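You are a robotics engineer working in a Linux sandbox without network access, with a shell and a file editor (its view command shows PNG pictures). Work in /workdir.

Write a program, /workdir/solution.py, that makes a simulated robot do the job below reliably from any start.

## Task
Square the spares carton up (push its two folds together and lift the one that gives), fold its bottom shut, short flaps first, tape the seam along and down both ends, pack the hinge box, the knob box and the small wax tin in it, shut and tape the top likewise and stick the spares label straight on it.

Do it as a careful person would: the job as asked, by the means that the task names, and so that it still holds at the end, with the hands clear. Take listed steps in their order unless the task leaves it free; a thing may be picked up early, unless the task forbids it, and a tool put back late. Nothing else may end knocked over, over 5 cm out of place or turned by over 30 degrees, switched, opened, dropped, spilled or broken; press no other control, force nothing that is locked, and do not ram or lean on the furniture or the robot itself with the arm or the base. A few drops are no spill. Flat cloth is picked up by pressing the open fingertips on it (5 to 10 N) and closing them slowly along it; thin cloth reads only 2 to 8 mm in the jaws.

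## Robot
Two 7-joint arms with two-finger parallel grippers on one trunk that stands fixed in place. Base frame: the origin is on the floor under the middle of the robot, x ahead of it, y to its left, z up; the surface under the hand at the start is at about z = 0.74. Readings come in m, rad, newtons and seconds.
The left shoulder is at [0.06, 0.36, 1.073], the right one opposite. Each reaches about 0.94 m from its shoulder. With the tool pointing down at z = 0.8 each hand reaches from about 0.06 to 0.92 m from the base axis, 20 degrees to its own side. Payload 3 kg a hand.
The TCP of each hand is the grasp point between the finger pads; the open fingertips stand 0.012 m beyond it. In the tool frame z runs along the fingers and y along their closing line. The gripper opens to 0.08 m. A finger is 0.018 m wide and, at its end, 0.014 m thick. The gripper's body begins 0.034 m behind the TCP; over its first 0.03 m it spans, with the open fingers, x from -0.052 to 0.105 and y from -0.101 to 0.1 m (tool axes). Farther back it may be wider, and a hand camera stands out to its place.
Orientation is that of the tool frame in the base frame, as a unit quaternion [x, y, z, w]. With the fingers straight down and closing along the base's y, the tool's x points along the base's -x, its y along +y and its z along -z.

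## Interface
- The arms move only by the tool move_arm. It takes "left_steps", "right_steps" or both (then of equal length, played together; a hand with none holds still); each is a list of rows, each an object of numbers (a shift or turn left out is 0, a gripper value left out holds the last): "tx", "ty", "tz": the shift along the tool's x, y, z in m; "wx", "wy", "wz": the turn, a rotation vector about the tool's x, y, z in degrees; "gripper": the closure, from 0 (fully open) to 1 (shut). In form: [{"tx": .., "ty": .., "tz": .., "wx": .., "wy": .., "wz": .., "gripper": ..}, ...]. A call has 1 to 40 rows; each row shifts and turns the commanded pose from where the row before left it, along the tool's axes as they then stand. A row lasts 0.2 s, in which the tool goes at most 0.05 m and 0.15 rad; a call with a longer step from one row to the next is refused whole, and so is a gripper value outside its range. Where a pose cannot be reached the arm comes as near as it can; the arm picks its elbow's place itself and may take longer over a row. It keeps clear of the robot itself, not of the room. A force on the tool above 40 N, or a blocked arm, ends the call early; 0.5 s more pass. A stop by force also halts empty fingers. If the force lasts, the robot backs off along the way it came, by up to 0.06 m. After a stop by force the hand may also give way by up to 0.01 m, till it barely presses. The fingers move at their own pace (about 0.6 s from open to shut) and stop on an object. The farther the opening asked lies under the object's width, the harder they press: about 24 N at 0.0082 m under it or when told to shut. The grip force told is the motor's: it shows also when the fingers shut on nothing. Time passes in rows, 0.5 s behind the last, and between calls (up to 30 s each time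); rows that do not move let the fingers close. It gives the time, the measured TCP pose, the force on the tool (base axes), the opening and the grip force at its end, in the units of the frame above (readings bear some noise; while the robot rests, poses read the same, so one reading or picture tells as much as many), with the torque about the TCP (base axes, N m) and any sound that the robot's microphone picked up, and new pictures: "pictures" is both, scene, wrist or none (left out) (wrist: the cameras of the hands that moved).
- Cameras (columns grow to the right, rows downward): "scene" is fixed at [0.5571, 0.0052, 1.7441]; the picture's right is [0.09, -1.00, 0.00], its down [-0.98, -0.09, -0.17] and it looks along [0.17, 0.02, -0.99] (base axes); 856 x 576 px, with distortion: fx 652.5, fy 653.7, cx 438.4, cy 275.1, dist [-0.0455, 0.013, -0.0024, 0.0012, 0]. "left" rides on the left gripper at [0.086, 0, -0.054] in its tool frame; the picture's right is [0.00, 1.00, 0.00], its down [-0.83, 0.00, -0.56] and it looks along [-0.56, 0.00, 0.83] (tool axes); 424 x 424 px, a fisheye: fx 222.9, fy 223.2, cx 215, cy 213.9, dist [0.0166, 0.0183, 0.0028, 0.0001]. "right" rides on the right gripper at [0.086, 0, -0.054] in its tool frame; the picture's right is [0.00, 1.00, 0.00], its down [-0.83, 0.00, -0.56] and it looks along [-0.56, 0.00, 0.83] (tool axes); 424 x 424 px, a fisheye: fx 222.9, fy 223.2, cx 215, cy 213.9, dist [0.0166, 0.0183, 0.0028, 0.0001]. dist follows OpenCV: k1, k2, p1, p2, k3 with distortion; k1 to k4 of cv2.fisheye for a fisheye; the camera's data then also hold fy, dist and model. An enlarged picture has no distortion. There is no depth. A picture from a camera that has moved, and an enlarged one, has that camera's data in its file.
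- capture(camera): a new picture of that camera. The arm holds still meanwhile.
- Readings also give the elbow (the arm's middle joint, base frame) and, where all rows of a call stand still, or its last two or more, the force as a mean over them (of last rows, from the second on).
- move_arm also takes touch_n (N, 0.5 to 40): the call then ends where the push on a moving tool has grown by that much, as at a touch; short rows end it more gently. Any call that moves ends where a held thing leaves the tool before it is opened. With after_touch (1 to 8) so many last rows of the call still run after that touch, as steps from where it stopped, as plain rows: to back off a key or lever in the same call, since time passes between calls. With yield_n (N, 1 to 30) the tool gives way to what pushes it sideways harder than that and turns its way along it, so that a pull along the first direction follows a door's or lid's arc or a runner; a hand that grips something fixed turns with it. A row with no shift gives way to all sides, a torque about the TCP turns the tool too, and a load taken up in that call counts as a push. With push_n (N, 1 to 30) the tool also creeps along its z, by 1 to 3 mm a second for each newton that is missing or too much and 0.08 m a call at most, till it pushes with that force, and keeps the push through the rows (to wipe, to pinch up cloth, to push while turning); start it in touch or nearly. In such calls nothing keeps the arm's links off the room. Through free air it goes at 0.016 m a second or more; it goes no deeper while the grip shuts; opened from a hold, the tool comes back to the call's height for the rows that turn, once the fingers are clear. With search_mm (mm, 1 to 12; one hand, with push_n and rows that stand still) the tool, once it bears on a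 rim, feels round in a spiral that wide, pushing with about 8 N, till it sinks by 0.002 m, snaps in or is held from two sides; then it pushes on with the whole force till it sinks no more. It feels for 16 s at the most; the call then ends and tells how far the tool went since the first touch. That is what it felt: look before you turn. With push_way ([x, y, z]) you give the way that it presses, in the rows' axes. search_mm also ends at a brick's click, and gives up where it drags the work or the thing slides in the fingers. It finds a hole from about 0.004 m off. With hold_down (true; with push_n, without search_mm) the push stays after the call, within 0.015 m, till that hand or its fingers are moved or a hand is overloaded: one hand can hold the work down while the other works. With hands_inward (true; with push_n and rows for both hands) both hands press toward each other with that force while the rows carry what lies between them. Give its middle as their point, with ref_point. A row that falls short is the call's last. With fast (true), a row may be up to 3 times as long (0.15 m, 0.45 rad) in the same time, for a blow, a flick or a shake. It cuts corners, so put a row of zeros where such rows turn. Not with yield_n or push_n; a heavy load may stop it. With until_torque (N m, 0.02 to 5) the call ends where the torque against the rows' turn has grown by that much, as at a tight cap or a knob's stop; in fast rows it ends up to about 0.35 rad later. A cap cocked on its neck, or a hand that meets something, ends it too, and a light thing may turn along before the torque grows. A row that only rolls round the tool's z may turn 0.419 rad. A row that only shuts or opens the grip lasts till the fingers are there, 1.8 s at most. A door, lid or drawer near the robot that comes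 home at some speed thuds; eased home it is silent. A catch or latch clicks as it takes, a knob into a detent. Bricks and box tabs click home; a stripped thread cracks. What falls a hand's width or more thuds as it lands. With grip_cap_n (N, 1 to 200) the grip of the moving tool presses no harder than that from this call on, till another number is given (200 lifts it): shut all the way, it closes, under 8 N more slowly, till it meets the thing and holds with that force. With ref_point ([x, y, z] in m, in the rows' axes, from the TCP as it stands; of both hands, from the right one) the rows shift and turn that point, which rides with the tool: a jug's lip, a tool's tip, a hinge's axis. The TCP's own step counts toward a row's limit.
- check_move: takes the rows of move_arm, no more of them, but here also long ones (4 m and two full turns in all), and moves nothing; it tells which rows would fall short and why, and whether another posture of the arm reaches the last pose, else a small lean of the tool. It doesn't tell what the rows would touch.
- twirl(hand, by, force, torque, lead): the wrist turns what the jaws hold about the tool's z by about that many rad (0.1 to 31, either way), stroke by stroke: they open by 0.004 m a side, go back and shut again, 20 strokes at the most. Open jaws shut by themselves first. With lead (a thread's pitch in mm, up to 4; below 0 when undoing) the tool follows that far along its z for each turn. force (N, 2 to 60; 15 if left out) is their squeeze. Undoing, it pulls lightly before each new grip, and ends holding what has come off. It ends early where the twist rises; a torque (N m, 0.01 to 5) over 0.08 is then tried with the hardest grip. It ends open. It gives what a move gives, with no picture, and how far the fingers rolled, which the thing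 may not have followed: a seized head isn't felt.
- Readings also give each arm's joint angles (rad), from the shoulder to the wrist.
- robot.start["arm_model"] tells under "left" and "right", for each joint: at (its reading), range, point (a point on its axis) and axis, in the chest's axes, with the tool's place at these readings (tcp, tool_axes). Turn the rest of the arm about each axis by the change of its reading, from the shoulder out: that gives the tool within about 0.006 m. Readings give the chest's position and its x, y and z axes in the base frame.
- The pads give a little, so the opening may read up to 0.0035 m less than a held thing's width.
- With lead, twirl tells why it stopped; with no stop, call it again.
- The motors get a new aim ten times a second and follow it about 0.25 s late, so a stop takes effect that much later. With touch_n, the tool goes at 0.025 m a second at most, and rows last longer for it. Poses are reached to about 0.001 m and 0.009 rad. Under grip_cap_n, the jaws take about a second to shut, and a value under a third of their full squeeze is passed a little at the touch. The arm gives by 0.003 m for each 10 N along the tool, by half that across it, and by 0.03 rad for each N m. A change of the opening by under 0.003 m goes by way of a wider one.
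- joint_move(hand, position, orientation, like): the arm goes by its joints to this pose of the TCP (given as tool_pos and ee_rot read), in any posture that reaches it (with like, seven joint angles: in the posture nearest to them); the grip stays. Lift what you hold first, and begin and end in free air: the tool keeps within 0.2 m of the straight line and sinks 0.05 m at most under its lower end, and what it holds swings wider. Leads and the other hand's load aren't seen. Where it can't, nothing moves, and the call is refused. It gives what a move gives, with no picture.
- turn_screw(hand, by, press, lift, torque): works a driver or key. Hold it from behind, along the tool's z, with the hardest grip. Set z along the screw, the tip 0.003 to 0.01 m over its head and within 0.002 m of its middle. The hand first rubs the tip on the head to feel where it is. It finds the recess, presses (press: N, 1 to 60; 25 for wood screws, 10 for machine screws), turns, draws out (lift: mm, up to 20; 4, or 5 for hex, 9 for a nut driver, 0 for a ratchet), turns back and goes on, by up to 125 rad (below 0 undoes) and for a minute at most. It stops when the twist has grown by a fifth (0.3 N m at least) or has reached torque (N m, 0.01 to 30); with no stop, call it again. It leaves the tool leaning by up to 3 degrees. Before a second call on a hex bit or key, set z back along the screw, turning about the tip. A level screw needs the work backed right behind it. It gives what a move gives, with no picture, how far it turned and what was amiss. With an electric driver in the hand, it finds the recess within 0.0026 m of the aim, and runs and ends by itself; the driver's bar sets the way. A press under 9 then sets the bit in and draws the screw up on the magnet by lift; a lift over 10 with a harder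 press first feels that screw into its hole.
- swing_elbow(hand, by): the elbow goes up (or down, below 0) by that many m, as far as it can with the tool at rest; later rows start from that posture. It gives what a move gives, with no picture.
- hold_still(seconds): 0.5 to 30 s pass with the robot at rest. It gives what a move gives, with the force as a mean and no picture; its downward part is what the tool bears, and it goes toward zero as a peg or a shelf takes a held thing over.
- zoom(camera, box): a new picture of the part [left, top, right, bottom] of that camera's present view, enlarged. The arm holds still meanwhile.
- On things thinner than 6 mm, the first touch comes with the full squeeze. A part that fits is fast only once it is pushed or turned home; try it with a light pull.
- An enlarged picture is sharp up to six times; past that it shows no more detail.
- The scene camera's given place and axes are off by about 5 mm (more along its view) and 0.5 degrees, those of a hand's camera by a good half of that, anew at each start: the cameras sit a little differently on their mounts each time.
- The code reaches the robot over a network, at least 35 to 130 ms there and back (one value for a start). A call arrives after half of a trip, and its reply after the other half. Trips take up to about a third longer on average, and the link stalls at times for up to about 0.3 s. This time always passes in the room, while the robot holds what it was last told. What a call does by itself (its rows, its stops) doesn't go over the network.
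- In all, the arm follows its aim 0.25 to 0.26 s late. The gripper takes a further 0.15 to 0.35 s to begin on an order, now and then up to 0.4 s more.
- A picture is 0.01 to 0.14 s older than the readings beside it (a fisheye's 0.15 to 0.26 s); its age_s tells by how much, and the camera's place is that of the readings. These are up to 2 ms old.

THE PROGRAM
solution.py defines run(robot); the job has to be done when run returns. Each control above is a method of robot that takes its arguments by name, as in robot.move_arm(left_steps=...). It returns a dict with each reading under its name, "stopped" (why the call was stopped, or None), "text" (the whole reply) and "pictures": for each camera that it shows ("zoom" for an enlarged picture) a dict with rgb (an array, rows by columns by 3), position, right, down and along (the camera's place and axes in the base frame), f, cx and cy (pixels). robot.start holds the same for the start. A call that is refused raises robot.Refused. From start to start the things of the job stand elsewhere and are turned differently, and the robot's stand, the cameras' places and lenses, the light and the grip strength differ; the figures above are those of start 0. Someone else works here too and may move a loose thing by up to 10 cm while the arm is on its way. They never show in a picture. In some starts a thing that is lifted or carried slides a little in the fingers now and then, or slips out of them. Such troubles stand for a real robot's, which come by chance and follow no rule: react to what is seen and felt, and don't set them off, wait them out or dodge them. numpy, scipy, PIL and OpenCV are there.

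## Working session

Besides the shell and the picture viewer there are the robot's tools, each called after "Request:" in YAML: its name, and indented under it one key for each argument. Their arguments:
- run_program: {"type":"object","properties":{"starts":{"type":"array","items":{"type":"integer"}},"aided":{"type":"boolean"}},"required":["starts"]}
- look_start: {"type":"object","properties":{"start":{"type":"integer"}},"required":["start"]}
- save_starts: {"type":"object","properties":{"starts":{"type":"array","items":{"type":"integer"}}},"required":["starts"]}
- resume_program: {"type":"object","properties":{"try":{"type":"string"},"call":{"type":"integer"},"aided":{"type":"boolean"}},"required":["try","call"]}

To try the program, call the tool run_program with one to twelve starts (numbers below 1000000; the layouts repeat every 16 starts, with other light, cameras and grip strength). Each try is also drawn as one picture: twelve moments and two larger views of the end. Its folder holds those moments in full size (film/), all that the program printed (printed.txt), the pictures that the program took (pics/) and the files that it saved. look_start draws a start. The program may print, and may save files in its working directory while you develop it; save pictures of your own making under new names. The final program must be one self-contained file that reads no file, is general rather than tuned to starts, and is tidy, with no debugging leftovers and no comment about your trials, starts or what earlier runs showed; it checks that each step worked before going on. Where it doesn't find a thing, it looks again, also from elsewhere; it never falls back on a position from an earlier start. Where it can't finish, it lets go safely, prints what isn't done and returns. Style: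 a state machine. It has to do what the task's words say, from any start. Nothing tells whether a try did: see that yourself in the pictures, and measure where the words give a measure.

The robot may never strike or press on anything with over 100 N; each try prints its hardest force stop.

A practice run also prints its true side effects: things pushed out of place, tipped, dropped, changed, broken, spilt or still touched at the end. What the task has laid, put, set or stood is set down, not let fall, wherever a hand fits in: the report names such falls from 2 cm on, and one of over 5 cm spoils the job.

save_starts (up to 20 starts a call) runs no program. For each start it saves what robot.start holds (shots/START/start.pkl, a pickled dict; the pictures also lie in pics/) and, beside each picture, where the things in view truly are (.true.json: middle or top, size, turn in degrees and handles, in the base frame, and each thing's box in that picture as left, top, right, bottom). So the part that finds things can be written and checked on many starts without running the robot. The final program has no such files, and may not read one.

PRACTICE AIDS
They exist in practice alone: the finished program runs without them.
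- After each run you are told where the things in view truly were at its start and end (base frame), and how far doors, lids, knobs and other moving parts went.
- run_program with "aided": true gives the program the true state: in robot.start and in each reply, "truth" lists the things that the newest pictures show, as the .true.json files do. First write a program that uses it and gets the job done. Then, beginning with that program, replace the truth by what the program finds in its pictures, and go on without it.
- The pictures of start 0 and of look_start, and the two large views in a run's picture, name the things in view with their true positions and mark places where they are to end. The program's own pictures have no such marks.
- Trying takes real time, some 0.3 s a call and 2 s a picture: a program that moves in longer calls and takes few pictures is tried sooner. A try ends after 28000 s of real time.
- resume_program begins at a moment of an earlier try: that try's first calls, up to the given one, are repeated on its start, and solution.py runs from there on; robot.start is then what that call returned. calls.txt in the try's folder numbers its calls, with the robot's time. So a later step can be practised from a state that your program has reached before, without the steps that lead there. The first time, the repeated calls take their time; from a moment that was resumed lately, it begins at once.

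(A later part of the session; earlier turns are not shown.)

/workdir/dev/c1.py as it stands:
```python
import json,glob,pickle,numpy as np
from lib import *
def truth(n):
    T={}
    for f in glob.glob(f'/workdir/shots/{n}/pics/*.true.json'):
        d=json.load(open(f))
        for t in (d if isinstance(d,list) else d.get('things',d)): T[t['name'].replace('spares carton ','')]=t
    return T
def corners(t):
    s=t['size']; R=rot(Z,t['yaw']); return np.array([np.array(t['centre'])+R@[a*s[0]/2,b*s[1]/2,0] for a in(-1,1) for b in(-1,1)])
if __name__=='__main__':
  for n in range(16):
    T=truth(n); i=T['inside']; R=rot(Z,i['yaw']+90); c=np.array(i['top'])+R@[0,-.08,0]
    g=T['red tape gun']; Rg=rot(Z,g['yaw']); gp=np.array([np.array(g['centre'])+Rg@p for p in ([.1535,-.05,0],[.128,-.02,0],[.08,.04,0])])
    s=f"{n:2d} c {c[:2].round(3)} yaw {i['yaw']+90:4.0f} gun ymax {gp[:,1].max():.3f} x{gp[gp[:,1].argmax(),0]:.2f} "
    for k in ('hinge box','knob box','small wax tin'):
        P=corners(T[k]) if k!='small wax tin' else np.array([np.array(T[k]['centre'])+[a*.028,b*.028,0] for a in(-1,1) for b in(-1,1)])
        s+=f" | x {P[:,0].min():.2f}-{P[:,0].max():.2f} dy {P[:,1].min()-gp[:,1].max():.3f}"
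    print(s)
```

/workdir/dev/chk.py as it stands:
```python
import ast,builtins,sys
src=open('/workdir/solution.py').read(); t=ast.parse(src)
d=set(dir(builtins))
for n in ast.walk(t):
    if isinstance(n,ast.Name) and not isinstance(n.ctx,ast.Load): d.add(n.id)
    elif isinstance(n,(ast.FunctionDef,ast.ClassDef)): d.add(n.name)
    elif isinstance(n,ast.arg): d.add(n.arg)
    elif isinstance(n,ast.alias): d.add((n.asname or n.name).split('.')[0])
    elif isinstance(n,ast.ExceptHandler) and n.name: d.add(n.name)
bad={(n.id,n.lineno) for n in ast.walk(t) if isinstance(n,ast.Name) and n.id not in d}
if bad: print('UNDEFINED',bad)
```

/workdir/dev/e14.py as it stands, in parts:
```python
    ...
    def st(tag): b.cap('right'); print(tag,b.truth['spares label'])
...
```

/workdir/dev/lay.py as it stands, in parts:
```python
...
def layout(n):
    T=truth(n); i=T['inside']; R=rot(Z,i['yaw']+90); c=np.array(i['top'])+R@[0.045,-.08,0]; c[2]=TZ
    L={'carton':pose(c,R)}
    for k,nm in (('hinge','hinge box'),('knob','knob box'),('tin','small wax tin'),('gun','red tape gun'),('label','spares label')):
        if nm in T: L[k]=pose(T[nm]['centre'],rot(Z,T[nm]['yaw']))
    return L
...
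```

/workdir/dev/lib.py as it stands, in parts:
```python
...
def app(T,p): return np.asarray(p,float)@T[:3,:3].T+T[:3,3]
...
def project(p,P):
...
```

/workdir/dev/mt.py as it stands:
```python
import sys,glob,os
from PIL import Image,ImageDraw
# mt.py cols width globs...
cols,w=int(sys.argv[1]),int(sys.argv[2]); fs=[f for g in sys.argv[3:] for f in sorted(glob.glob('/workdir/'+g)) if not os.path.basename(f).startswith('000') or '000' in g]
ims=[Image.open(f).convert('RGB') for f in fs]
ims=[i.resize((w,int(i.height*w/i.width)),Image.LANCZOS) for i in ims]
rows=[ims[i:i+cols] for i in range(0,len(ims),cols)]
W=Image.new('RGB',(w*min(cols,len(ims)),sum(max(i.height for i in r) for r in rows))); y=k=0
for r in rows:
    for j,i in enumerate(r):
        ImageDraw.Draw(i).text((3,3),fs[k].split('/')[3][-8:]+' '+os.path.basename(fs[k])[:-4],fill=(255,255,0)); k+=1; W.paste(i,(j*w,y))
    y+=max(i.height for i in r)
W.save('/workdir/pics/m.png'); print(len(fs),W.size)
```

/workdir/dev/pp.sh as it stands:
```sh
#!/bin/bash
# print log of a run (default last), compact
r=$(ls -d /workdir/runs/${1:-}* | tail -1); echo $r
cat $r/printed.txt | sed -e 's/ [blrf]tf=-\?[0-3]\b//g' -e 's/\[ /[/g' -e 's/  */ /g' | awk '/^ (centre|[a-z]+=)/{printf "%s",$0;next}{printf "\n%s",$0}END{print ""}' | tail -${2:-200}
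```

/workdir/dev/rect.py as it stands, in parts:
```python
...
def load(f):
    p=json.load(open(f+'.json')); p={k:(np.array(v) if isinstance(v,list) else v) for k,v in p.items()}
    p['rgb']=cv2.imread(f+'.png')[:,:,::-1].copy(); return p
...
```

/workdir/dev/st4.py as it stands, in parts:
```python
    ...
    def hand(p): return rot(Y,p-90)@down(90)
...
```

```bash
cd /workdir/dev
cat > col.py <<'E'
from lay import *
from rect import load
import pickle
D={}
for n in range(16):
    L=layout(n); st=pickle.load(open(f'/workdir/shots/{n}/start.pkl','rb'))
    if n<4: print(st['chest position'],st['pictures']['right']['f'],st['pictures']['right']['cx'])
    for h in ('left','right'):
        p=st['pictures'][h]; im=cv2.blur(p['rgb'].astype(np.float32),(2,2))+4; row={}
        def smp(k,P):
            u=np.round(project(p,P)).astype(int); ok=(u[:,1]>20)&(u[:,1]<255)&(u[:,0]>25)&(u[:,0]<400)
            if ok.mean()>.7: c=im[u[ok,1],u[ok,0]]; l=np.log(c); row[k]=np.median(np.c_[l[:,0]-l[:,2],l[:,1]-(l[:,0]+l[:,2])/2,l.mean(1)],0)
        g=np.array([[a,b,0] for a in np.linspace(-1,1,7) for b in np.linspace(-1,1,7)])
        smp('card',app(L['carton'],g*[.1,.15,0]+[0,0,.01])); smp('table',np.array([.62,p['position'][1]*1.3,.74])+g*[.08,.1,0])
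        smp('floor',np.array([.3,p['position'][1],0])+g*.1)
        smp('hinge',app(L['hinge'],g*[.03,.017,0]+[0,0,.015])); smp('knob',app(L['knob'],g*[.025,.018,0]+[0,0,.018])); smp('tin',app(L['tin'],g*.016+[0,0,.017]))
        smp('red',app(L['gun'],g*[.018,.018,0]+[.037,.008,.026])); smp('label',app(L['label'],g*[.03,.05,0])); smp('feeder',app(L['label'],g*[.04,.006,0]+[0,.07,0]))
        a=np.linspace(0,6.28,30); smp('roll',app(L['gun'],np.c_[.037+.046*np.cos(a),.008+.046*np.sin(a),0*a+.026]))
        for k,v in row.items(): D.setdefault(k,[]).append(v)
for k,v in D.items(): v=np.array(v); print(k,len(v),'min',v.min(0).round(2),'med',np.median(v,0).round(2),'max',v.max(0).round(2))
E
python3 col.py; cd ..; python3 dev/mt.py 6 260 'shots/[0-5]/pics/000_left.png' 'shots/[0-5]/pics/000_right.png' 'shots/1[0-5]/pics/000_left.png'; dev/pp.sh 013_start3 40 | cut -c1-250 | head -22
```

```text
[-0.0001, -0.0, 1.0728] 222.9 215.0
[0.0001, -0.0001, 1.0729] 222.9 215.0
[0.0001, 0.0, 1.073] 222.9 215.0
[-0.0, 0.0, 1.0731] 222.9 215.0
card 24 min [0.42 0.02 4.87] med [0.51 0.07 5.16] max [0.64 0.09 5.31]
table 31 min [-0.64  0.    4.18] med [-0.35  0.04  4.94] max [0.36 0.07 5.27]
floor 28 min [0.17 0.01 4.65] med [0.26 0.04 4.98] max [0.45 0.07 5.12]
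hinge 8 min [-0.17  0.26  4.57] med [-0.06  0.3   5.06] max [0.11 0.34 5.2 ]
knob 15 min [-0.68 -0.09  4.88] med [-0.52 -0.07  5.13] max [-0.34 -0.03  5.22]
red 15 min [ 0.98 -0.53  3.94] med [ 1.19 -0.5   4.6 ] max [ 1.37 -0.46  4.79]
roll 14 min [0.97 0.11 4.29] med [1.18 0.19 4.78] max [1.32 0.22 5.  ]
tin 4 min [0.82 0.35 4.35] med [1.12 0.44 4.91] max [1.3  0.48 5.14]
label 1 min [0.02 0.01 5.45] med [0.02 0.01 5.45] max [0.02 0.01 5.45]
18 (1560, 780)
/workdir/runs/013_start3

[21] top l:[0.648 0.012 0.956] e[3. 9. 4.] 1.3d F[-0.5 17. 5.8] w40.0 r:[0.647 -0.162 0.894] e[2. -9. -3.] 1.1d F[-0.9 -17.3 -6.6] w40.1 bbf=0 bw=45 fbf=0 lbf=0 lw=135 rbf=-0 rw=135
[23] 85 l:[0.645 0.078 0.877] e[0. 0. 0.] 0.2d F[-0.4 4.4 2.1] w40.1 r:[0.646 -0.232 0.868] e[1. 0. -0.] 0.1d F[-0.2 -1. 0.9] w40.1 bbf=0 bw=94 fbf=0 lbf=0 lw=86 rbf=-0 rw=86
[26] hold l:[0.645 0.078 0.877] e[0. 0. 0.] 0.2d F[-0.5 2.9 1.6] w40.1 r:[0.646 -0.232 0.868] e[1. 0. -0.] 0.1d F[-0.6 -1.7 1.3] w40.1
[28] lower l:[0.646 0.088 0.771] e[1. 2. -0.] 0.2d F[0.5 2.2 -0.7] w40.1 r:[0.646 -0.263 0.868] e[0. -1. -0.] 0.2d F[-0.1 -2.4 2. ] w40.1 bbf=0 bw=125 fbf=0 lbf=0 lw=55 rbf=-0 rw=86
[31] right off r:[0.645 -0.323 0.859] e[-0. -1. 1.] 0.2d F[0.6 0.2 -0.3] w40.1 bbf=0 bw=125 fbf=0 lbf=0 lw=55 rbf=-0 rw=86
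[33] left off l:[0.645 0.118 0.77 ] e[-0. 1. -1.] 0.2d F[-0.6 -0.4 0.2] w40.1
[35] l:[0.6 0.246 1.05 ] e[-0. 2. 0.] 0.1d F[-0.3 0.7 -0.1] w40.1 r:[0.551 -0.305 1. ] e[1. 0. -0.] 0.4d F[-0.1 -0.5 -0.6] w40.1 bbf=0 bw=124 fbf=0 lbf=0 lw=56 rbf=-0 rw=56
{'name': 'spares carton back bottom flap', 'centre': [0.602, -0.125, 0.878], 'handles': [[0.57, -0.161, 0.877]], 'moves': 'turns', 'axis': [0.01, -1.0, 0.0], 'pivot': [0.642, -0.125, 0.878], 'now': 0.4, 'shut_open': [90.0, 0.0]}
[38] r:[0.527 -0.124 0.885] e[1. 1. 0.] 0.2d F[-0.3 -0.1 -0.4] w55.7
[40] in r:[0.586 -0.125 0.885] e[-1. 0. 1.] 0.3d F[0.3 -0.7 -0.2] w55.7
[41] grip r:[0.586 -0.125 0.885] e[-1. 0. 1.] 0.6d F[0.5 0. 1.1] w3.1 bbf=-32 bw=157 fbf=0 lbf=0 lw=23 rbf=-0 rw=23
[44] 45 r:[0.697 -0.124 1.027] e[0. 1. 1.] 0.4d F[-0.4 -0.9 -0.5] w3.1 bbf=-16 bw=125 fbf=0 lbf=0 lw=55 rbf=-0 rw=23
[47] 90 r:[0.821 -0.127 0.989] e[1. -2. 2.] 0.2d F[1. 0.6 3.4] w3.1 bbf=-0 bw=130 fbf=0 lbf=0 lw=50 rbf=-0 rw=50
[49] grip r:[0.821 -0.126 0.987] e[1. -1. 0.] 0.3d F[-0.1 0.1 -0.5] w56.3 bbf=-8 bw=127 fbf=0 lbf=0 lw=53 rbf=-0 rw=53
[50] r:[0.818 -0.126 1.009] e[-3. -2. -58.] 0.2d F[-0.2 -0.3 -0.1] w56.3
 RESYNC right [-2.66 -1.19 2.4 0.44 0.68 1.61 1.75] bbf=-8 bw=127 fbf=0 lbf=0 lw=53 rbf=-0 rw=53
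```

View /workdir/pics/m.png

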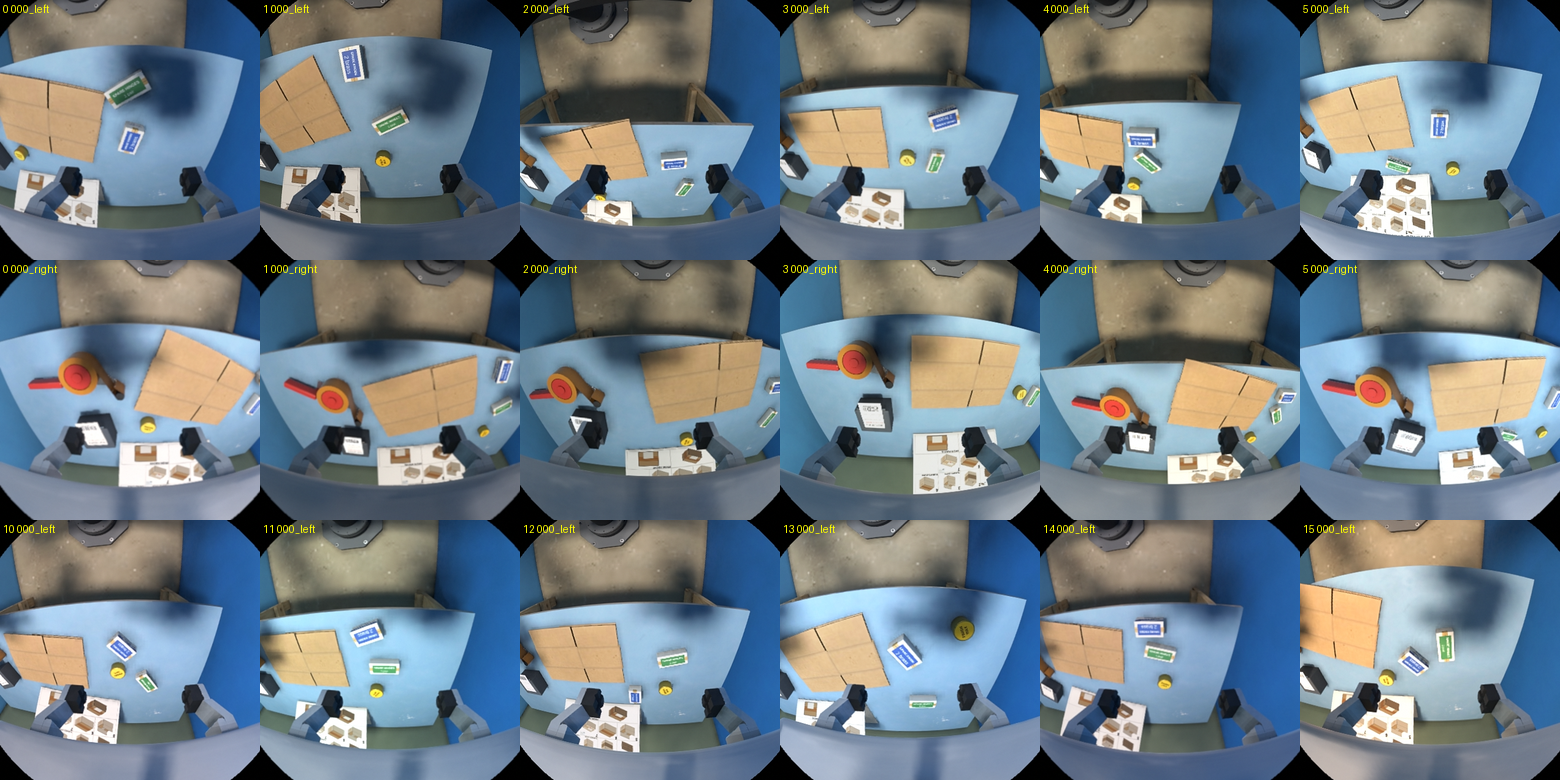

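```bash
cd /workdir/dev; ls; cat lib.py; cat mk.sh pp.sh
```

```text
c1.py
chk.py
col.py
e1.py
e10.py
e11.py
e12.py
e13.py
e14.py
e2.py
e3.py
e4.py
e5.py
e6.py
e7.py
e8.py
e9.py
k1.py
k2.py
k3.py
k4.py
k5.py
kin.py
lay.py
lib.py
mk.sh
mont.py
mt.py
pl.py
pp.sh
rect.py
st1.py
st2.py
st3.py
st4.py
st5.py
st6.py
st7.py
import numpy as np, cv2, time
from scipy.spatial.transform import Rotation as Rot
np.set_printoptions(precision=4,suppress=True,linewidth=160)
X,Y,Z=np.eye(3)
def unit(v):
    v=np.asarray(v,float); return v/np.linalg.norm(v)
def rot(axis,deg): return Rot.from_rotvec(unit(axis)*np.radians(deg)).as_matrix()
def pose(p,R=np.eye(3)):
    T=np.eye(4); T[:3,:3]=R; T[:3,3]=p; return T
def axes(z,x=None,y=None):
    z=unit(z)
    if x is not None:
        y=unit(np.cross(z,x)); x=np.cross(y,z)
    else:
        x=unit(np.cross(y,z)); y=np.cross(z,x)
    return np.column_stack([x,y,z])
DOWN=axes(-Z,x=-X)
def down(yaw): return rot(Z,yaw)@DOWN
inv=np.linalg.inv
def app(T,p): return np.asarray(p,float)@T[:3,:3].T+T[:3,3]
def shift(T,d):
    T=T.copy(); T[:3,3]+=d; return T
def turn(T,c,axis,deg):
    R=rot(axis,deg); return pose(c+R@(T[:3,3]-c),R@T[:3,:3])
def rv(R): return Rot.from_matrix(R).as_rotvec()
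def blend(A,B,s):
    return pose(A[:3,3]+s*(B[:3,3]-A[:3,3]),A[:3,:3]@Rot.from_rotvec(s*rv(A[:3,:3].T@B[:3,:3])).as_matrix())
def nsteps(A,B,step,ang):
    return max(np.linalg.norm(B[:3,3]-A[:3,3])/step,np.linalg.norm(rv(A[:3,:3].T@B[:3,:3]))/ang)
class Bot:
    def __init__(s,robot):
        s.r=robot; s.last=robot.start if 'left_tool_pos' in robot.start else robot.hold_still(seconds=.5); s.cmd={h:s.meas(h) for h in ('left','right')}; s.truth={}; s.note(robot.start); s.n=0; s.verbose=True; s.load=dict(left=0,right=0)
    def note(s,r):
        for t in r.get('truth') or []: s.truth[t['name'].replace('spares carton ','')]=t
        if 'left_tool_pos' in r: s.last=r
        return r
    def meas(s,h): return pose(s.last[h+'_tool_pos'],Rot.from_quat(s.last[h+'_ee_rot']).as_matrix())
    def force(s,h): return np.array(s.last[h+'_ft_force'])
    def rows(s,A,Ts):
        out=[]
        for B in Ts:
            D=inv(A)@B; w=np.degrees(rv(D[:3,:3])); t=D[:3,3]
            out.append(dict(tx=float(t[0]),ty=float(t[1]),tz=float(t[2]),wx=float(w[0]),wy=float(w[1]),wz=float(w[2]))); A=B
        return out
    def go(s,left=None,right=None,step=0.04,ang=0.13,grip=None,tag='',ease=True,**kw):
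        W={h:([w] if isinstance(w,np.ndarray) else list(w)) for h,w in (('left',left),('right',right)) if w is not None}
        n=max(map(len,W.values()))
        for h in W:
            if np.linalg.norm(s.force(h)+s.load[h]*Z)<1.6: s.cmd[h]=s.meas(h)
        for h in W: W[h]=[s.cmd[h]]+W[h]+[W[h][-1]]*(n-len(W[h]))
        ks=np.r_[0,np.cumsum([max(1e-6,max(nsteps(W[h][i],W[h][i+1],step,ang) for h in W)) for i in range(n)])]
        tot=ks[-1]
        if ease and tot>.3:
            k=int(np.ceil(max(tot-1.3,0))); w=np.array([.6]+[1.]*k+[.5,.2]); ts=np.cumsum(w)/w.sum()*tot
        else:
            k=max(1,int(np.ceil(tot-1e-4))); ts=np.arange(1,k+1)/k*tot
        P={h:[] for h in W}
        for t in ts:
            i=min(max(np.searchsorted(ks,t-1e-9)-1,0),n-1)
            for h in W: P[h].append(blend(W[h][i],W[h][i+1],min(1,(t-ks[i])/(ks[i+1]-ks[i]))))
        N=len(next(iter(P.values())))
        for a in range(0,N,40):
            args={}
            for h in P:
                rows=s.rows(s.cmd[h],P[h][a:a+40])
                g=grip.get(h) if isinstance(grip,dict) else grip
                if g is not None and a==0: rows[0]['gripper']=float(g)
                args[h+'_steps']=rows
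            r=s.note(s.r.move_arm(**args,**kw)); s.n+=1
            for h in P: s.cmd[h]=P[h][a:a+40][-1]
            bad=[h for h in P if np.linalg.norm(s.meas(h)[:3,3]-s.cmd[h][:3,3])>.006+.0008*np.linalg.norm(s.force(h)) or np.linalg.norm(rv(s.meas(h)[:3,:3].T@s.cmd[h][:3,:3]))>.07]
            if s.verbose or bad or r['stopped']: s.say(tag,s.cmd if s.verbose==2 else P)
            for h in bad: print('  RESYNC',h,np.round(r[h+'_joint angles'],2)); s.cmd[h]=s.meas(h)
            if r['stopped'] or 'push_n' in kw or 'yield_n' in kw:
                for h in (s.cmd if r['stopped'] else P): s.cmd[h]=s.meas(h)
            if r['stopped']: break
        return r
    def say(s,tag,hs=('left','right')):
        r=s.last; t=f"[{r['time']:.0f}] {tag}"
        for h in hs:
            M=s.meas(h); e=(M[:3,3]-s.cmd[h][:3,3])*1000; ea=np.degrees(np.linalg.norm(rv(M[:3,:3].T@s.cmd[h][:3,:3])))
            t+=f" {h[0]}:{M[:3,3].round(3)} e{e.round(0)} {ea:.1f}d F{s.force(h).round(1)} w{r[h+'_grip_width']*1000:.1f}"
        if r['stopped']: t+=' STOP '+str(r['stopped'])[11:75]
        ex=[k for k in r if k not in ('stopped','text','pictures','truth','time','chest position','chest axes') and not k.startswith(('left','right','stop','hardest'))]
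        for k in ex: t+=f" {k}={r[k]}"
        print(' '.join(t.split()))
    def still(s,h=('left','right'),n=3,tag='still',**kw):
        if isinstance(h,str): h=[h]
        r=s.note(s.r.move_arm(**{k+'_steps':[{}]*n for k in h},**kw))
        if tag: s.say(tag,h)
        return r
    def grip(s,h,g,**kw):
        r=s.note(s.r.move_arm(**{h+'_steps':[{'gripper':float(g)}]},**kw)); s.say('grip',[h]); return r
    def jm(s,h,T,like=None):
        kw={} if like is None else {'like':[float(x) for x in like]}
        r=s.note(s.r.joint_move(hand=h,position=[float(x) for x in T[:3,3]],orientation=[float(x) for x in Rot.from_matrix(T[:3,:3]).as_quat()],**kw))
        s.cmd[h]=T; s.say('jm',[h]); return r
    def cap(s,c): return s.note(s.r.capture(camera=c))['pictures'][c]
    def zoom(s,c,box): return s.note(s.r.zoom(camera=c,box=[int(x) for x in box]))['pictures']['zoom']
    def cam(s,c):
        p=dict(s.r.start['pictures'][c]) if c in s.r.start.get('pictures',{}) else None
        if p is None or c!='scene': 
            if not hasattr(s,'cams'): s.cams={}
            if c=='scene':
                if c not in s.cams: s.cams[c]=s.cap(c)
                return s.cams[c]
            T=s.meas(c); R=T[:3,:3]
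            p=dict(position=app(T,[.086,0,-.054]),right=R@Y,down=R@[-.8264,0,-.5631],along=R@[-.5631,0,.8264],f=222.9,fy=222.9,cx=212,cy=212,dist=[.0166,.0183,0,0],model='fisheye',rgb=np.zeros((424,424,3)))
        return p
    def peek(s,c,P,rad):
        p=s.cam(c); u=project(p,np.array([P]))[0]; r=p['f']*rad/np.linalg.norm(P-np.array(p['position']))
        H,Wd=p['rgb'].shape[:2]
        return s.zoom(c,[max(0,u[0]-r),max(0,u[1]-r),min(Wd-1,u[0]+r),min(H-1,u[1]+r)])
    def angles(s):
        print('   ',' '.join(f"{''.join(w[0] for w in n.split())}={t['now']:.0f}" for n,t in sorted(s.truth.items()) if 'now' in t))
def project(p,P):
    P=np.asarray(P,float); d=P-p['position']
    x,y,z=d@p['right'],d@p['down'],d@p['along']
    k=p.get('dist'); m=p.get('model')
    if m=='fisheye':
        r=np.hypot(x,y)+1e-12; th=np.arctan2(r,z); t2=th*th
        td=th*(1+t2*(k[0]+t2*(k[1]+t2*(k[2]+t2*k[3])))); a,b=x/r*td,y/r*td
    else:
        a,b=x/z,y/z
        if k is not None:
            r2=a*a+b*b; g=1+r2*(k[0]+r2*(k[1]+r2*k[4]))
            a,b=a*g+2*k[2]*a*b+k[3]*(r2+2*a*a),b*g+k[2]*(r2+2*b*b)+2*k[3]*a*b
    return np.stack([p['cx']+p['f']*a,p['cy']+p.get('fy',p['f'])*b],-1)

def tip(P,R,d): return pose(np.array(P)-R@np.array(d),R)
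def look(b,c='scene'):
    b.cap(c); b.angles()
ROLLER=np.array([.141,-.05,0])
def gunpose(P,al,s=-X):
    a=np.radians(al); u=-s*np.cos(a)-Z*np.sin(a); v=Z*np.cos(a)-s*np.sin(a)
    R=np.column_stack([u,v,np.cross(u,v)]); return pose(np.array(P)-R@ROLLER,R)
def eye(P,d,dist,x=Z):
    Rc=axes(d,x=x); R=Rc@rot(Y,34.27); return pose(np.array(P)-unit(d)*dist-R@[.086,0,-.054],R)
TZ=.74
#!/bin/bash
cd /workdir/dev; cat lib.py "$@" > ../solution.py
python3 chk.py
#!/bin/bash
# print log of a run (default last), compact
r=$(ls -d /workdir/runs/${1:-}* | tail -1); echo $r
cat $r/printed.txt | sed -e 's/ [blrf]tf=-\?[0-3]\b//g' -e 's/\[ /[/g' -e 's/  */ /g' | awk '/^ (centre|[a-z]+=)/{printf "%s",$0;next}{printf "\n%s",$0}END{print ""}' | tail -${2:-200}
```

```bash
cd /workdir/dev; cat st2.py st3.py st4.py
```

```text
TZ=.74; XC=.645
def drag(b,c,yaw,yc):
    F=pose(c,rot(Z,yaw)); G=pose([XC,yc,c[2]])
    L=pose([0,.11,.012],down(90)); R=pose([0,-.11,.012],down(-90))
    L=pose([0,.135,.012],down(90)); R=pose([0,-.135,.012],down(-90))
    up=[0,0,.03]
    b.go(left=shift(F@L,up),right=shift(F@R,up),grip=.5)
    b.go(left=shift(F@L,[0,0,-.006]),right=shift(F@R,[0,0,-.003]),step=.008,tag='press')
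    b.go(left=shift(G@L,[0,0,-.006]),right=shift(G@R,[0,0,-.003]),step=.012,tag='drag')
    b.go(left=shift(G@L,up),right=shift(G@R,up),step=.02)
def edge(s,P,t): return tip(P,rot(X,-s*t)@down(90*s),[.009,0,.012])
def folds(yb,g,be,p=0,dz=0):
    B=np.array([XC,yb,TZ+.004+dz]); g,be=np.radians([g,be])
    A=B+.22*np.array([0,np.cos(g),np.sin(g)]); C=B+.16*np.array([0,-np.cos(be),np.sin(be)]); u=unit(C-A)
    return A+p*u,C-p*u
def open_up(b,yc):
    A=np.array([XC,yc+.19,TZ+.003]); C=np.array([XC,yc-.19,TZ+.0095])
    b.go(left=edge(1,A+[0,.012,.035],5),right=edge(-1,C+[0,-.012,.035],7),grip=.5)
    b.go(left=edge(1,A+[0,.012,0],5),right=edge(-1,C+[0,-.012,0],7),step=.008,tag='down')
    b.go(left=edge(1,A+[0,-.012,0],5),right=edge(-1,C+[0,.012,0],7),step=.004,tag='squeeze')
    b.go(left=edge(1,A+[0,-.013,.03],5),right=edge(-1,C+[0,.012,0],7),step=.004,tag='pop'); look(b)
    def seq(rows,tag):
        W=[(folds(yc+dy,g,be,p),tl,tr) for dy,g,be,p,tl,tr in rows]
        b.go(left=[edge(1,w[0][0],w[1]) for w in W],right=[edge(-1,w[0][1],w[2]) for w in W],step=.014,tag=tag); look(b)
    seq([(-.03,11,6,.007,5,12),(-.02,16,12,.005,8,20),(0,24,18,.004,12,28),(.03,32,23,.003,16,35)],'55')
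    seq([(.05,42,27,.002,20,40),(.08,54,31,.002,20,45),(.11,67,35,.002,20,50),(.14,79,39,.002,20,54)],'118')
    seq([(.14,79,be,.001,20,54) for be in (30,20,10)],'lower')
    A,C=folds(yc+.14,79,10)
    b.go(left=edge(1,A+[0,.06,0],20),step=.008,tag='left off'); look(b)
    b.go(right=edge(-1,C+[0,-.04,0],54),step=.006,tag='right off'); look(b); print(b.truth['inside'],b.truth['back wall'])
def open_up(b,yc,top=(62,58),hold=0):
    A=np.array([XC,yc+.19,TZ+.003]); C=np.array([XC,yc-.19,TZ+.0095])
    b.verbose=False
    b.go(left=edge(1,A+[0,.012,.035],5),right=edge(-1,C+[0,-.012,.035],7),grip=.5)
    b.go(left=edge(1,A+[0,.012,0],5),right=edge(-1,C+[0,-.012,0],7),step=.008,tag='down')
    b.go(left=edge(1,A+[0,-.012,0],5),right=edge(-1,C+[0,.012,0],7),step=.004,tag='squeeze')
    b.go(left=edge(1,A+[0,-.013,.03],5),right=edge(-1,C+[0,.012,0],7),step=.004,tag='pop')
    b.verbose=True
    def seq(rows,tag):
        W=[(folds(yc+dy,g,be,p),tl,tr) for dy,g,be,p,tl,tr in rows]
        b.go(left=[edge(1,w[0][0],w[1]) for w in W],right=[edge(-1,w[0][1],w[2]) for w in W],step=.014,tag=tag); look(b)
    g,be=top
    seq([(-.03,11,6,.007,5,12),(-.03,15,13,.005,10,20),(-.03,21,21,.004,16,28),(-.03,28,28,.003,22,35),(-.03,36,35,.002,28,40),(-.03,45,43,.002,33,44),(-.03,54,50,.002,38,45),(-.03,g,be,.002,45,45)],'top')
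    for k in range(hold): b.note(b.r.hold_still(seconds=3)); b.say('hold')
    seq([(-.04,50,52,.001,35,45),(-.06,35,50,.001,28,45)],'85'); b.note(b.r.hold_still(seconds=1.5)); b.say('hold')
    seq([(-.08,20,50,.001,24,45),(-.09,5,50,.001,22,45)],'lower')
    A,C=folds(yc-.09,5,50)
    b.go(right=edge(-1,C+[0,-.06,-.01],45),step=.008,tag='right off'); look(b)
    b.go(left=edge(1,A+[0,.03,0],22),step=.008,tag='left off')
    b.go(left=pose([.6,yc+.3,1.05],down(90)),right=pose([.55,yc-.25,1.0],down(-90))); look(b)
def stand(b):
    t=b.truth['back bottom flap']; H=np.array([XC+.0,t['centre'][1],t['centre'][2]]); H[0]=t['pivot'][0]; E=H-.08*X; print(t)
    def hand(p): return rot(Y,p-90)@down(-90)
    R=hand(45); zt=R[:,2]; up=np.array([zt[0],0,-zt[2]])
    G=pose(E+.013*zt+.022*up,R)
    b.go(right=[shift(G,[-.06,0,.08]),shift(G,[-.06,0,0])],grip=.3); b.go(right=G,step=.015,tag='in')
    b.grip('right',1); look(b)
    F=np.array([H[0]+.18,H[1],TZ])
    def at(a):
        R=hand(45+a/2); return pose(F+rot(Y,a)@(H-F)-.14*a/90*X-.067*R[:,2],R)
    b.go(right=[at(a) for a in (0,10,20,30,45)],step=.02,tag='45'); look(b)
    b.go(right=[at(a) for a in (60,75,90)],step=.02,tag='90'); look(b)
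    b.grip('right',.3); look(b)
    b.go(right=shift(at(90),[0,0,.08])); look(b)
def run(robot):
    b=Bot(robot); i=b.truth['inside']; R=rot(Z,i['yaw']+90); c=np.array(i['top'])+R@[0,-.08,0]; c[2]=.7525
    yc=c[1]+.025; b.verbose=False
    drag(b,c,i['yaw']+90,yc)
    if yc>0: open_up(b,yc,hold=4)
    else: open_up(b,yc,top=(70,70))
    stand(b)
HL=.182; HS=.1785
def Kf(x,y,yaw): return pose([x,y,TZ],rot(Z,yaw))
def hold(be,xh=0,hl=HL):
    R=rot(X,be)@DOWN; return pose(np.array([xh,-.0818,hl])-.062*R[:,2],R)
def pusher(th,ph,r,s=.10,t=25,end=1,hs=HS,off=0):
    th,ph=np.radians([th,ph]); w=np.array([np.cos(th),np.sin(th),0]); n=end*np.array([np.sin(th),-np.cos(th),0])
    Q=np.array([.11*end,-.08,hs])+s*w+r*(np.cos(ph)*Z-np.sin(ph)*n)+(.0035+off)*(np.cos(ph)*n+np.sin(ph)*Z)
    t=np.radians(t); R=axes(-Z*np.cos(t)-n*np.sin(t),x=w); sg=-np.sign(R[:,1]@n)
    return tip(Q,R,[0,sg*.054,.012])
def stand(b,K):
    t=b.truth['back bottom flap']; H=np.array([t['pivot'][0],t['centre'][1],t['centre'][2]]); E=H-.08*X
    def hand(p): return rot(Y,p-90)@down(90)
    R=hand(45); zt=R[:,2]; up=np.array([-zt[2],0,zt[0]])
    G=pose(E+.018*zt+.022*up,R)
    b.go(right=[shift(G,[-.06,0,.08]),shift(G,[-.06,0,0])],grip=.3); b.go(right=G,step=.015,tag='in')
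    b.grip('right',1)
    F=np.array([H[0]+.181,H[1],TZ]); dx=K[0,3]+.08-(F[0]+H[2]-TZ)
    def at(a):
        R=hand(45+a/2); return pose(F+rot(Y,a)@(H-F)+dx*a/90*X-.062*R[:,2],R)
    b.go(right=[at(a) for a in (0,10,20,30,45,60,75,90)],step=.025,tag='90')
```

```bash
cd /workdir/dev; cat e9.py e10.py st5.py st6.py
```

```text
def pusher2(th,ph,r,e,end,t=35,hs=HS,off=0,cam=1):
    th,ph=np.radians([th,ph]); w=np.array([np.cos(th),np.sin(th),0]); n=end*np.array([np.sin(th),-np.cos(th),0])
    Q=np.array([.11*end,0,hs])+end*e*w+r*(np.cos(ph)*Z-np.sin(ph)*n)+(.0035+off)*(np.cos(ph)*n+np.sin(ph)*Z)
    t=np.radians(t); R=axes(-Z*np.cos(t)-n*np.sin(t),x=w); sg=-np.sign(R[:,1]@n)
    return tip(Q,R,[0,sg*.054,.012])
def tube(b):
    b.cap('scene'); b.angles(); T=b.truth; a,c=np.array(T['left wall']['centre']),np.array(T['right wall']['centre']); d=a-c; m=(a+c)/2
    print('   centre',m,'yaw %.1f'%np.degrees(np.arctan2(d[1],d[0])))
    return Kf(m[0],m[1],np.degrees(np.arctan2(d[1],d[0]))),T['left wall']['now']
def run(robot):
    b=Bot(robot); G=b.cmd['right']
    b.go(right=shift(G,[-.01,.06,.004]),step=.015); b.grip('right',.4); b.go(right=[shift(b.cmd['right'],[-.02,-.01,.045]),pose([.6,-.3,1.06],down(0))])
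    K,th0=tube(b)
    def both(th,ph,r,off=0): return K@pusher2(th,ph,r,.01,1,off=off),K@pusher2(th,ph,r,.01,-1,off=off)
    L,R=both(th0,0,.055,.02)
    b.go(left=[shift(L,[0,0,.05]),L],right=[shift(R,[0,0,.05]),R],grip=0,tag='P')
    for rows in ([(th0,0,.055),(th0+3,10,.055)],[(th0+10,20,.055)],[(78,32,.055)],[(85,45,.055)],[(88,60,.053)],[(90,75,.05)],[(90,90,.048)],[(90,105,.048),(90,118,.05)]):
        W=[both(*x) for x in rows]
        r=b.go(left=[w[0] for w in W],right=[w[1] for w in W],step=.008,tag=str(rows[-1])); tube(b)
        if b.force('left')[2]>25 or b.force('right')[2]>25 or r['stopped']: b.cap('left'); return
    b.cap('left')
    W=[both(90,ph,.048) for ph in (105,90,70)]; W.append([shift(w,[0,0,.06]) for w in W[-1]])
    b.go(left=[w[0] for w in W],right=[w[1] for w in W],step=.012,tag='off'); tube(b)
    b.note(robot.hold_still(seconds=3)); tube(b); b.cap('left')
def run(robot):
    b=Bot(robot)
    b.go(left=pose([.6,.3,1.08],down(0)),right=pose([.58,-.2,1.08],down(0)),grip=.5)
    K=tube(b); y0=np.degrees(np.arctan2(K[1,0],K[0,0]))
    P=pose([0,.082,.247],down(-180))
    b.go(right=[shift(K@P,[0,0,.06])]); b.go(right=K@P,step=.015); b.grip('right',1)
    G=[Kf(*((1-s)*K[:2,3]+s*np.array([.64,-.03])),y0+s*(180-y0))@P for s in np.linspace(0,1,7)[1:]]
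    b.go(right=G,step=.02,tag='yaw'); b.grip('right',.5); b.go(right=shift(G[-1],[0,0,.06]))
    K=tube(b)
    def both(ph,r,off=0): return [pusher(K,.08,HL,ph,r,e,off=off) for e in (1,-1)]
    L,R=both(0,.055,.025)
    b.go(left=[shift(L,[0,0,.05]),L],right=[shift(R,[0,0,.05]),R],grip=0,tag='P')
    for rows in ([(0,.055),(15,.055),(30,.055)],[(45,.055)],[(55,.055)],[(65,.053)],[(75,.05)],[(83,.048)],[(88,.048)]):
        W=[both(*x) for x in rows]
        r=b.go(left=[w[0] for w in W],right=[w[1] for w in W],step=.008,tag=str(rows[-1])); tube(b)
        if b.force('left')[2]>22 or b.force('right')[2]>22 or r['stopped']: b.cap('left'); return
    b.cap('left')
    W=[both(ph,.048) for ph in (75,60)]; W.append([shift(w,[0,0,.06]) for w in W[-1]])
    b.go(left=[w[0] for w in W],right=[w[1] for w in W],step=.012,tag='off'); tube(b)
    b.cap('left'); print(b.truth['red tape gun'])
def pusher(K,half,hz,ph,r,end,t=35,off=0):
    ph=np.radians(ph); n=end*Y
    Q=half*n+hz*Z+r*(np.cos(ph)*Z-np.sin(ph)*n)+(.0035+off)*(np.cos(ph)*n+np.sin(ph)*Z)
    t=np.radians(t); R=axes(-Z*np.cos(t)-n*np.sin(t),x=-X); sg=-np.sign(R[:,1]@n)
    return K@tip(Q,R,[0,sg*.054,.012])
def tube(b):
    b.cap('scene'); b.angles(); T=b.truth; a,c=np.array(T['left wall']['centre']),np.array(T['right wall']['centre']); d=a-c; m=(a+c)/2
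    yaw=(np.degrees(np.arctan2(d[1],d[0]))+45)%180-45
    print('   centre',m,'yaw %.1f'%yaw)
    return Kf(m[0],m[1],yaw)
def flap(K,end,ph,r,t=0,side=1,off=0,x=0,half=.08,hz=None):
    hz=HL if hz is None else hz
    ph,t=np.radians([ph,t]); n=end*Y; m=side*(np.cos(ph)*n+np.sin(ph)*Z)
    Q=x*X+half*n+hz*Z+r*(np.cos(ph)*Z-np.sin(ph)*n)+(.0035*(side>0)+off)*m
    R=axes(-Z*np.cos(t)-n*np.sin(t),x=n)
    return K@tip(Q,R,[-.009*np.sign(R[:,0]@m),0,.012])
def rim(K,end,ph,rho,t=32,x=0,half=.08,hz=None,dx=0):
    hz=HL if hz is None else hz
    ph,t=np.radians([ph,t]); n=end*Y; m=np.cos(ph)*n+np.sin(ph)*Z
    Q=x*X+half*n+hz*Z+rho*(np.cos(ph)*Z-np.sin(ph)*n)+.002*m
    return K@tip(Q,axes(-Z*np.cos(t)-n*np.sin(t),x=n),[dx,0,.012])
def long_flaps(b):
    K=tube(b); up=[0,0,.06]; b.verbose=False
    L=flap(K,1,0,.066,12,-1,.008); R=flap(K,-1,0,.045,8,-1,.012)
    b.go(left=[shift(L,up),L],right=[shift(R,up),R],grip=.5,tag='in')
    b.go(left=[flap(K,1,p,.066,12,-1) for p in (0,-15,-30,-45,-65)],right=[flap(K,-1,p,.045,8,-1) for p in (2,-5,-6,-6,-5)],step=.012,tag='60')
    b.go(left=flap(K,1,-65,.066,12,-1,.04),right=flap(K,-1,0,.045,8,-1,.008),step=.012,tag='off')
    b.go(right=K@pose([0,-.068,HL+.105],rot(X,10)@down(90))); b.go(right=rim(K,-1,0,.095),left=K@pose([0,.03,HL+.075],down(-90)),grip=dict(left=0)); K=tube(b)
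    Hd=lambda z,y=0: K@pose([0,.02+y,HS+.0035+.012+z],down(-90))
    b.go(left=[Hd(.045),Hd(-.002)],step=.012,tag='hold'); K=tube(b)
    ph=b.truth['front bottom flap']['now']; b.verbose=True
    b.go(right=[rim(K,-1,ph,.09),rim(K,-1,ph,.079)],step=.006,tag='on')
    b.go(right=[rim(K,-1,p,.078) for p in (12,24,36)],step=.008,tag='36')
    b.go(left=[Hd(.02,.008),Hd(.06,.04),Hd(.1,.12)],step=.015); K=tube(b)
    ph=b.truth['back bottom flap']['now']
    L=flap(K,1,ph,.07,38,1,.015)
    b.go(left=[shift(L,[0,.02,.05]),L],right=[b.cmd['right'],flap(K,-1,38,.072,34)],grip=.5,tag='P')
    for ps in ((ph,-10,10),(25,40)):
        b.go(left=[flap(K,1,p,.07,38) for p in ps],step=.01); 
    for ps in (((55,.066,0),(70,.06,-.001)),((80,.055,-.002),(90,.052,-.003))):
        b.go(left=[flap(K,1,p,r,40,1,o) for p,r,o in ps],right=[flap(K,-1,p,r,40,1,o) for p,r,o in ps],step=.01)
    W=[[flap(K,e,70,.06,40),flap(K,e,45,.065,40,1,.01),flap(K,e,20,.1,30,1,.02)] for e in (1,-1)]
    b.go(left=W[0],right=W[1],step=.02)
HG=pose([-.036,-.017,0],axes(-Z,x=-X))
def press(b,h,T,F):
    b.go(**{h:T},step=.008); b.still(h,2,tag='')
    b.go(**{h:shift(b.cmd[h],[0,0,np.clip((b.force(h)[2]-F)*.00045,-.006,.006)])},step=.008,tag='press')
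def straddle(b,K):
    Hs=lambda z: K@tip([-.035,0,HL+.0035+z],rot(Y,-20)@DOWN,[.009,0,.012]); r=.066
    w=lambda p: 1-2*(.08-r*np.sin(np.radians(p))+.0035*np.cos(np.radians(p)))/.08
    b.verbose=False; b.go(left=[Hs(.11),Hs(.065)],grip=w(42)); b.verbose=True
    for p in (44,54,66,80):
        b.go(left=Hs(r*np.cos(np.radians(p))-.002),grip=w(p),step=.004,ease=False,tag=str(p))
    press(b,'left',Hs(-.007),17); tube(b)
def get_gun(b):
    K=tube(b); b.verbose=False
    G0=pose([.635,-.466,.769],rot(Z,82)); T=G0@HG
    b.go(right=[shift(T,[0,.1,.25]),shift(T,[0,0,.06])],grip=.4); straddle(b,K)
    b.go(right=T,step=.012,tag='hold'); b.grip('right',1); b.verbose=False; b.load['right']=4.1
    b.go(right=shift(T,[0,0,.05]),step=.008); b.go(right=[shift(T,[0,0,.2]),pose([.65,-.4,1.03],down(0)),K@gunpose([.145,-.2,HL+.06],45)@HG,K@gunpose([.145,0,HL+.04],92)@HG],step=.03,ang=.1); b.say('gun'); b.verbose=True
def tape(b,a0=92,first=True):
    K=tube(b); top=HL+.0035; b.verbose=2
    G=lambda x,z,a: K@gunpose([x,0,top+z],a)@HG
    def pk(x): b.peek('scene',app(K,[x,0,top]),.13)
    Ls=lambda z: K@tip([.0,.06,top+z],rot(X,-42)@down(-90),[.009,0,.012])
    b.go(right=[G(.145,.04,a0),G(.138,-.055,a0)],step=.02)
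    r=b.go(right=G(.120,-.055,a0),step=.004,tag='touch')
    if 'rip' not in str(r.get('heard')): print('NO RIP'); return
    b.go(right=G(.120,-.02,a0),step=.008,tag='up')
    b.go(right=G(.120,-.003,a0),step=.004,tag='up')
    for a in (30,60,90): b.go(right=G(.1115+.008*np.cos(np.radians(a)),-.001+.008*np.sin(np.radians(a)),a0),step=.003,tag=f'edge{a}')
    b.go(right=G(.1,.007,a0),step=.004,tag='top')
    b.go(right=G(.06,.007,85),step=.008,tag='top')
    if first:
        b.go(left=[shift(b.cmd['left'],[-.01,0,.05]),shift(Ls(.05),[-.04,.03,0]),Ls(.02)]); press(b,'left',Ls(-.006),14); K=tube(b)
    b.go(right=G(-.1,.007,42),step=.015,tag='end')
    for a in (0,45,90): b.go(right=G(-.1115-.008*np.sin(np.radians(a)),-.001+.008*np.cos(np.radians(a)),40),step=.003,tag=f'edge{a}')
    b.go(right=G(-.120,-.055,38),step=.006,tag='down'); pk(-.1)
    for a in (46,54,62,70):
        r=b.go(right=G(-.120-.00045*max(0,a-50),-.055,a),step=.008,tag=f'cut{a}')
        if 'snap' in str(r.get('heard')): break
    b.go(right=G(-.16,-.055,a),step=.008,tag='away'); b.go(right=[G(-.17,.06,60),G(.1,.06,80)]); tube(b)
def inspect(b):
    K=tube(b); c=app(K,[0,0,HL-.03]); b.verbose=False
    b.go(right=shift(b.cmd['right'],[-.08,-.25,0]),left=shift(b.cmd['left'],[0,.05,.1])); b.peek('scene',c,.16)
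    b.go(left=[pose([.7,.2,1.02],down(-120)),pose(app(K,[.155,.07,HL+.04]),rot(Y,-10)@down(-170))]); b.cap('left')
    b.go(left=[pose([.65,.2,1.02],down(-90)),pose(app(K,[-.14,0,HL+.04]),down(0))]); b.cap('left')
```

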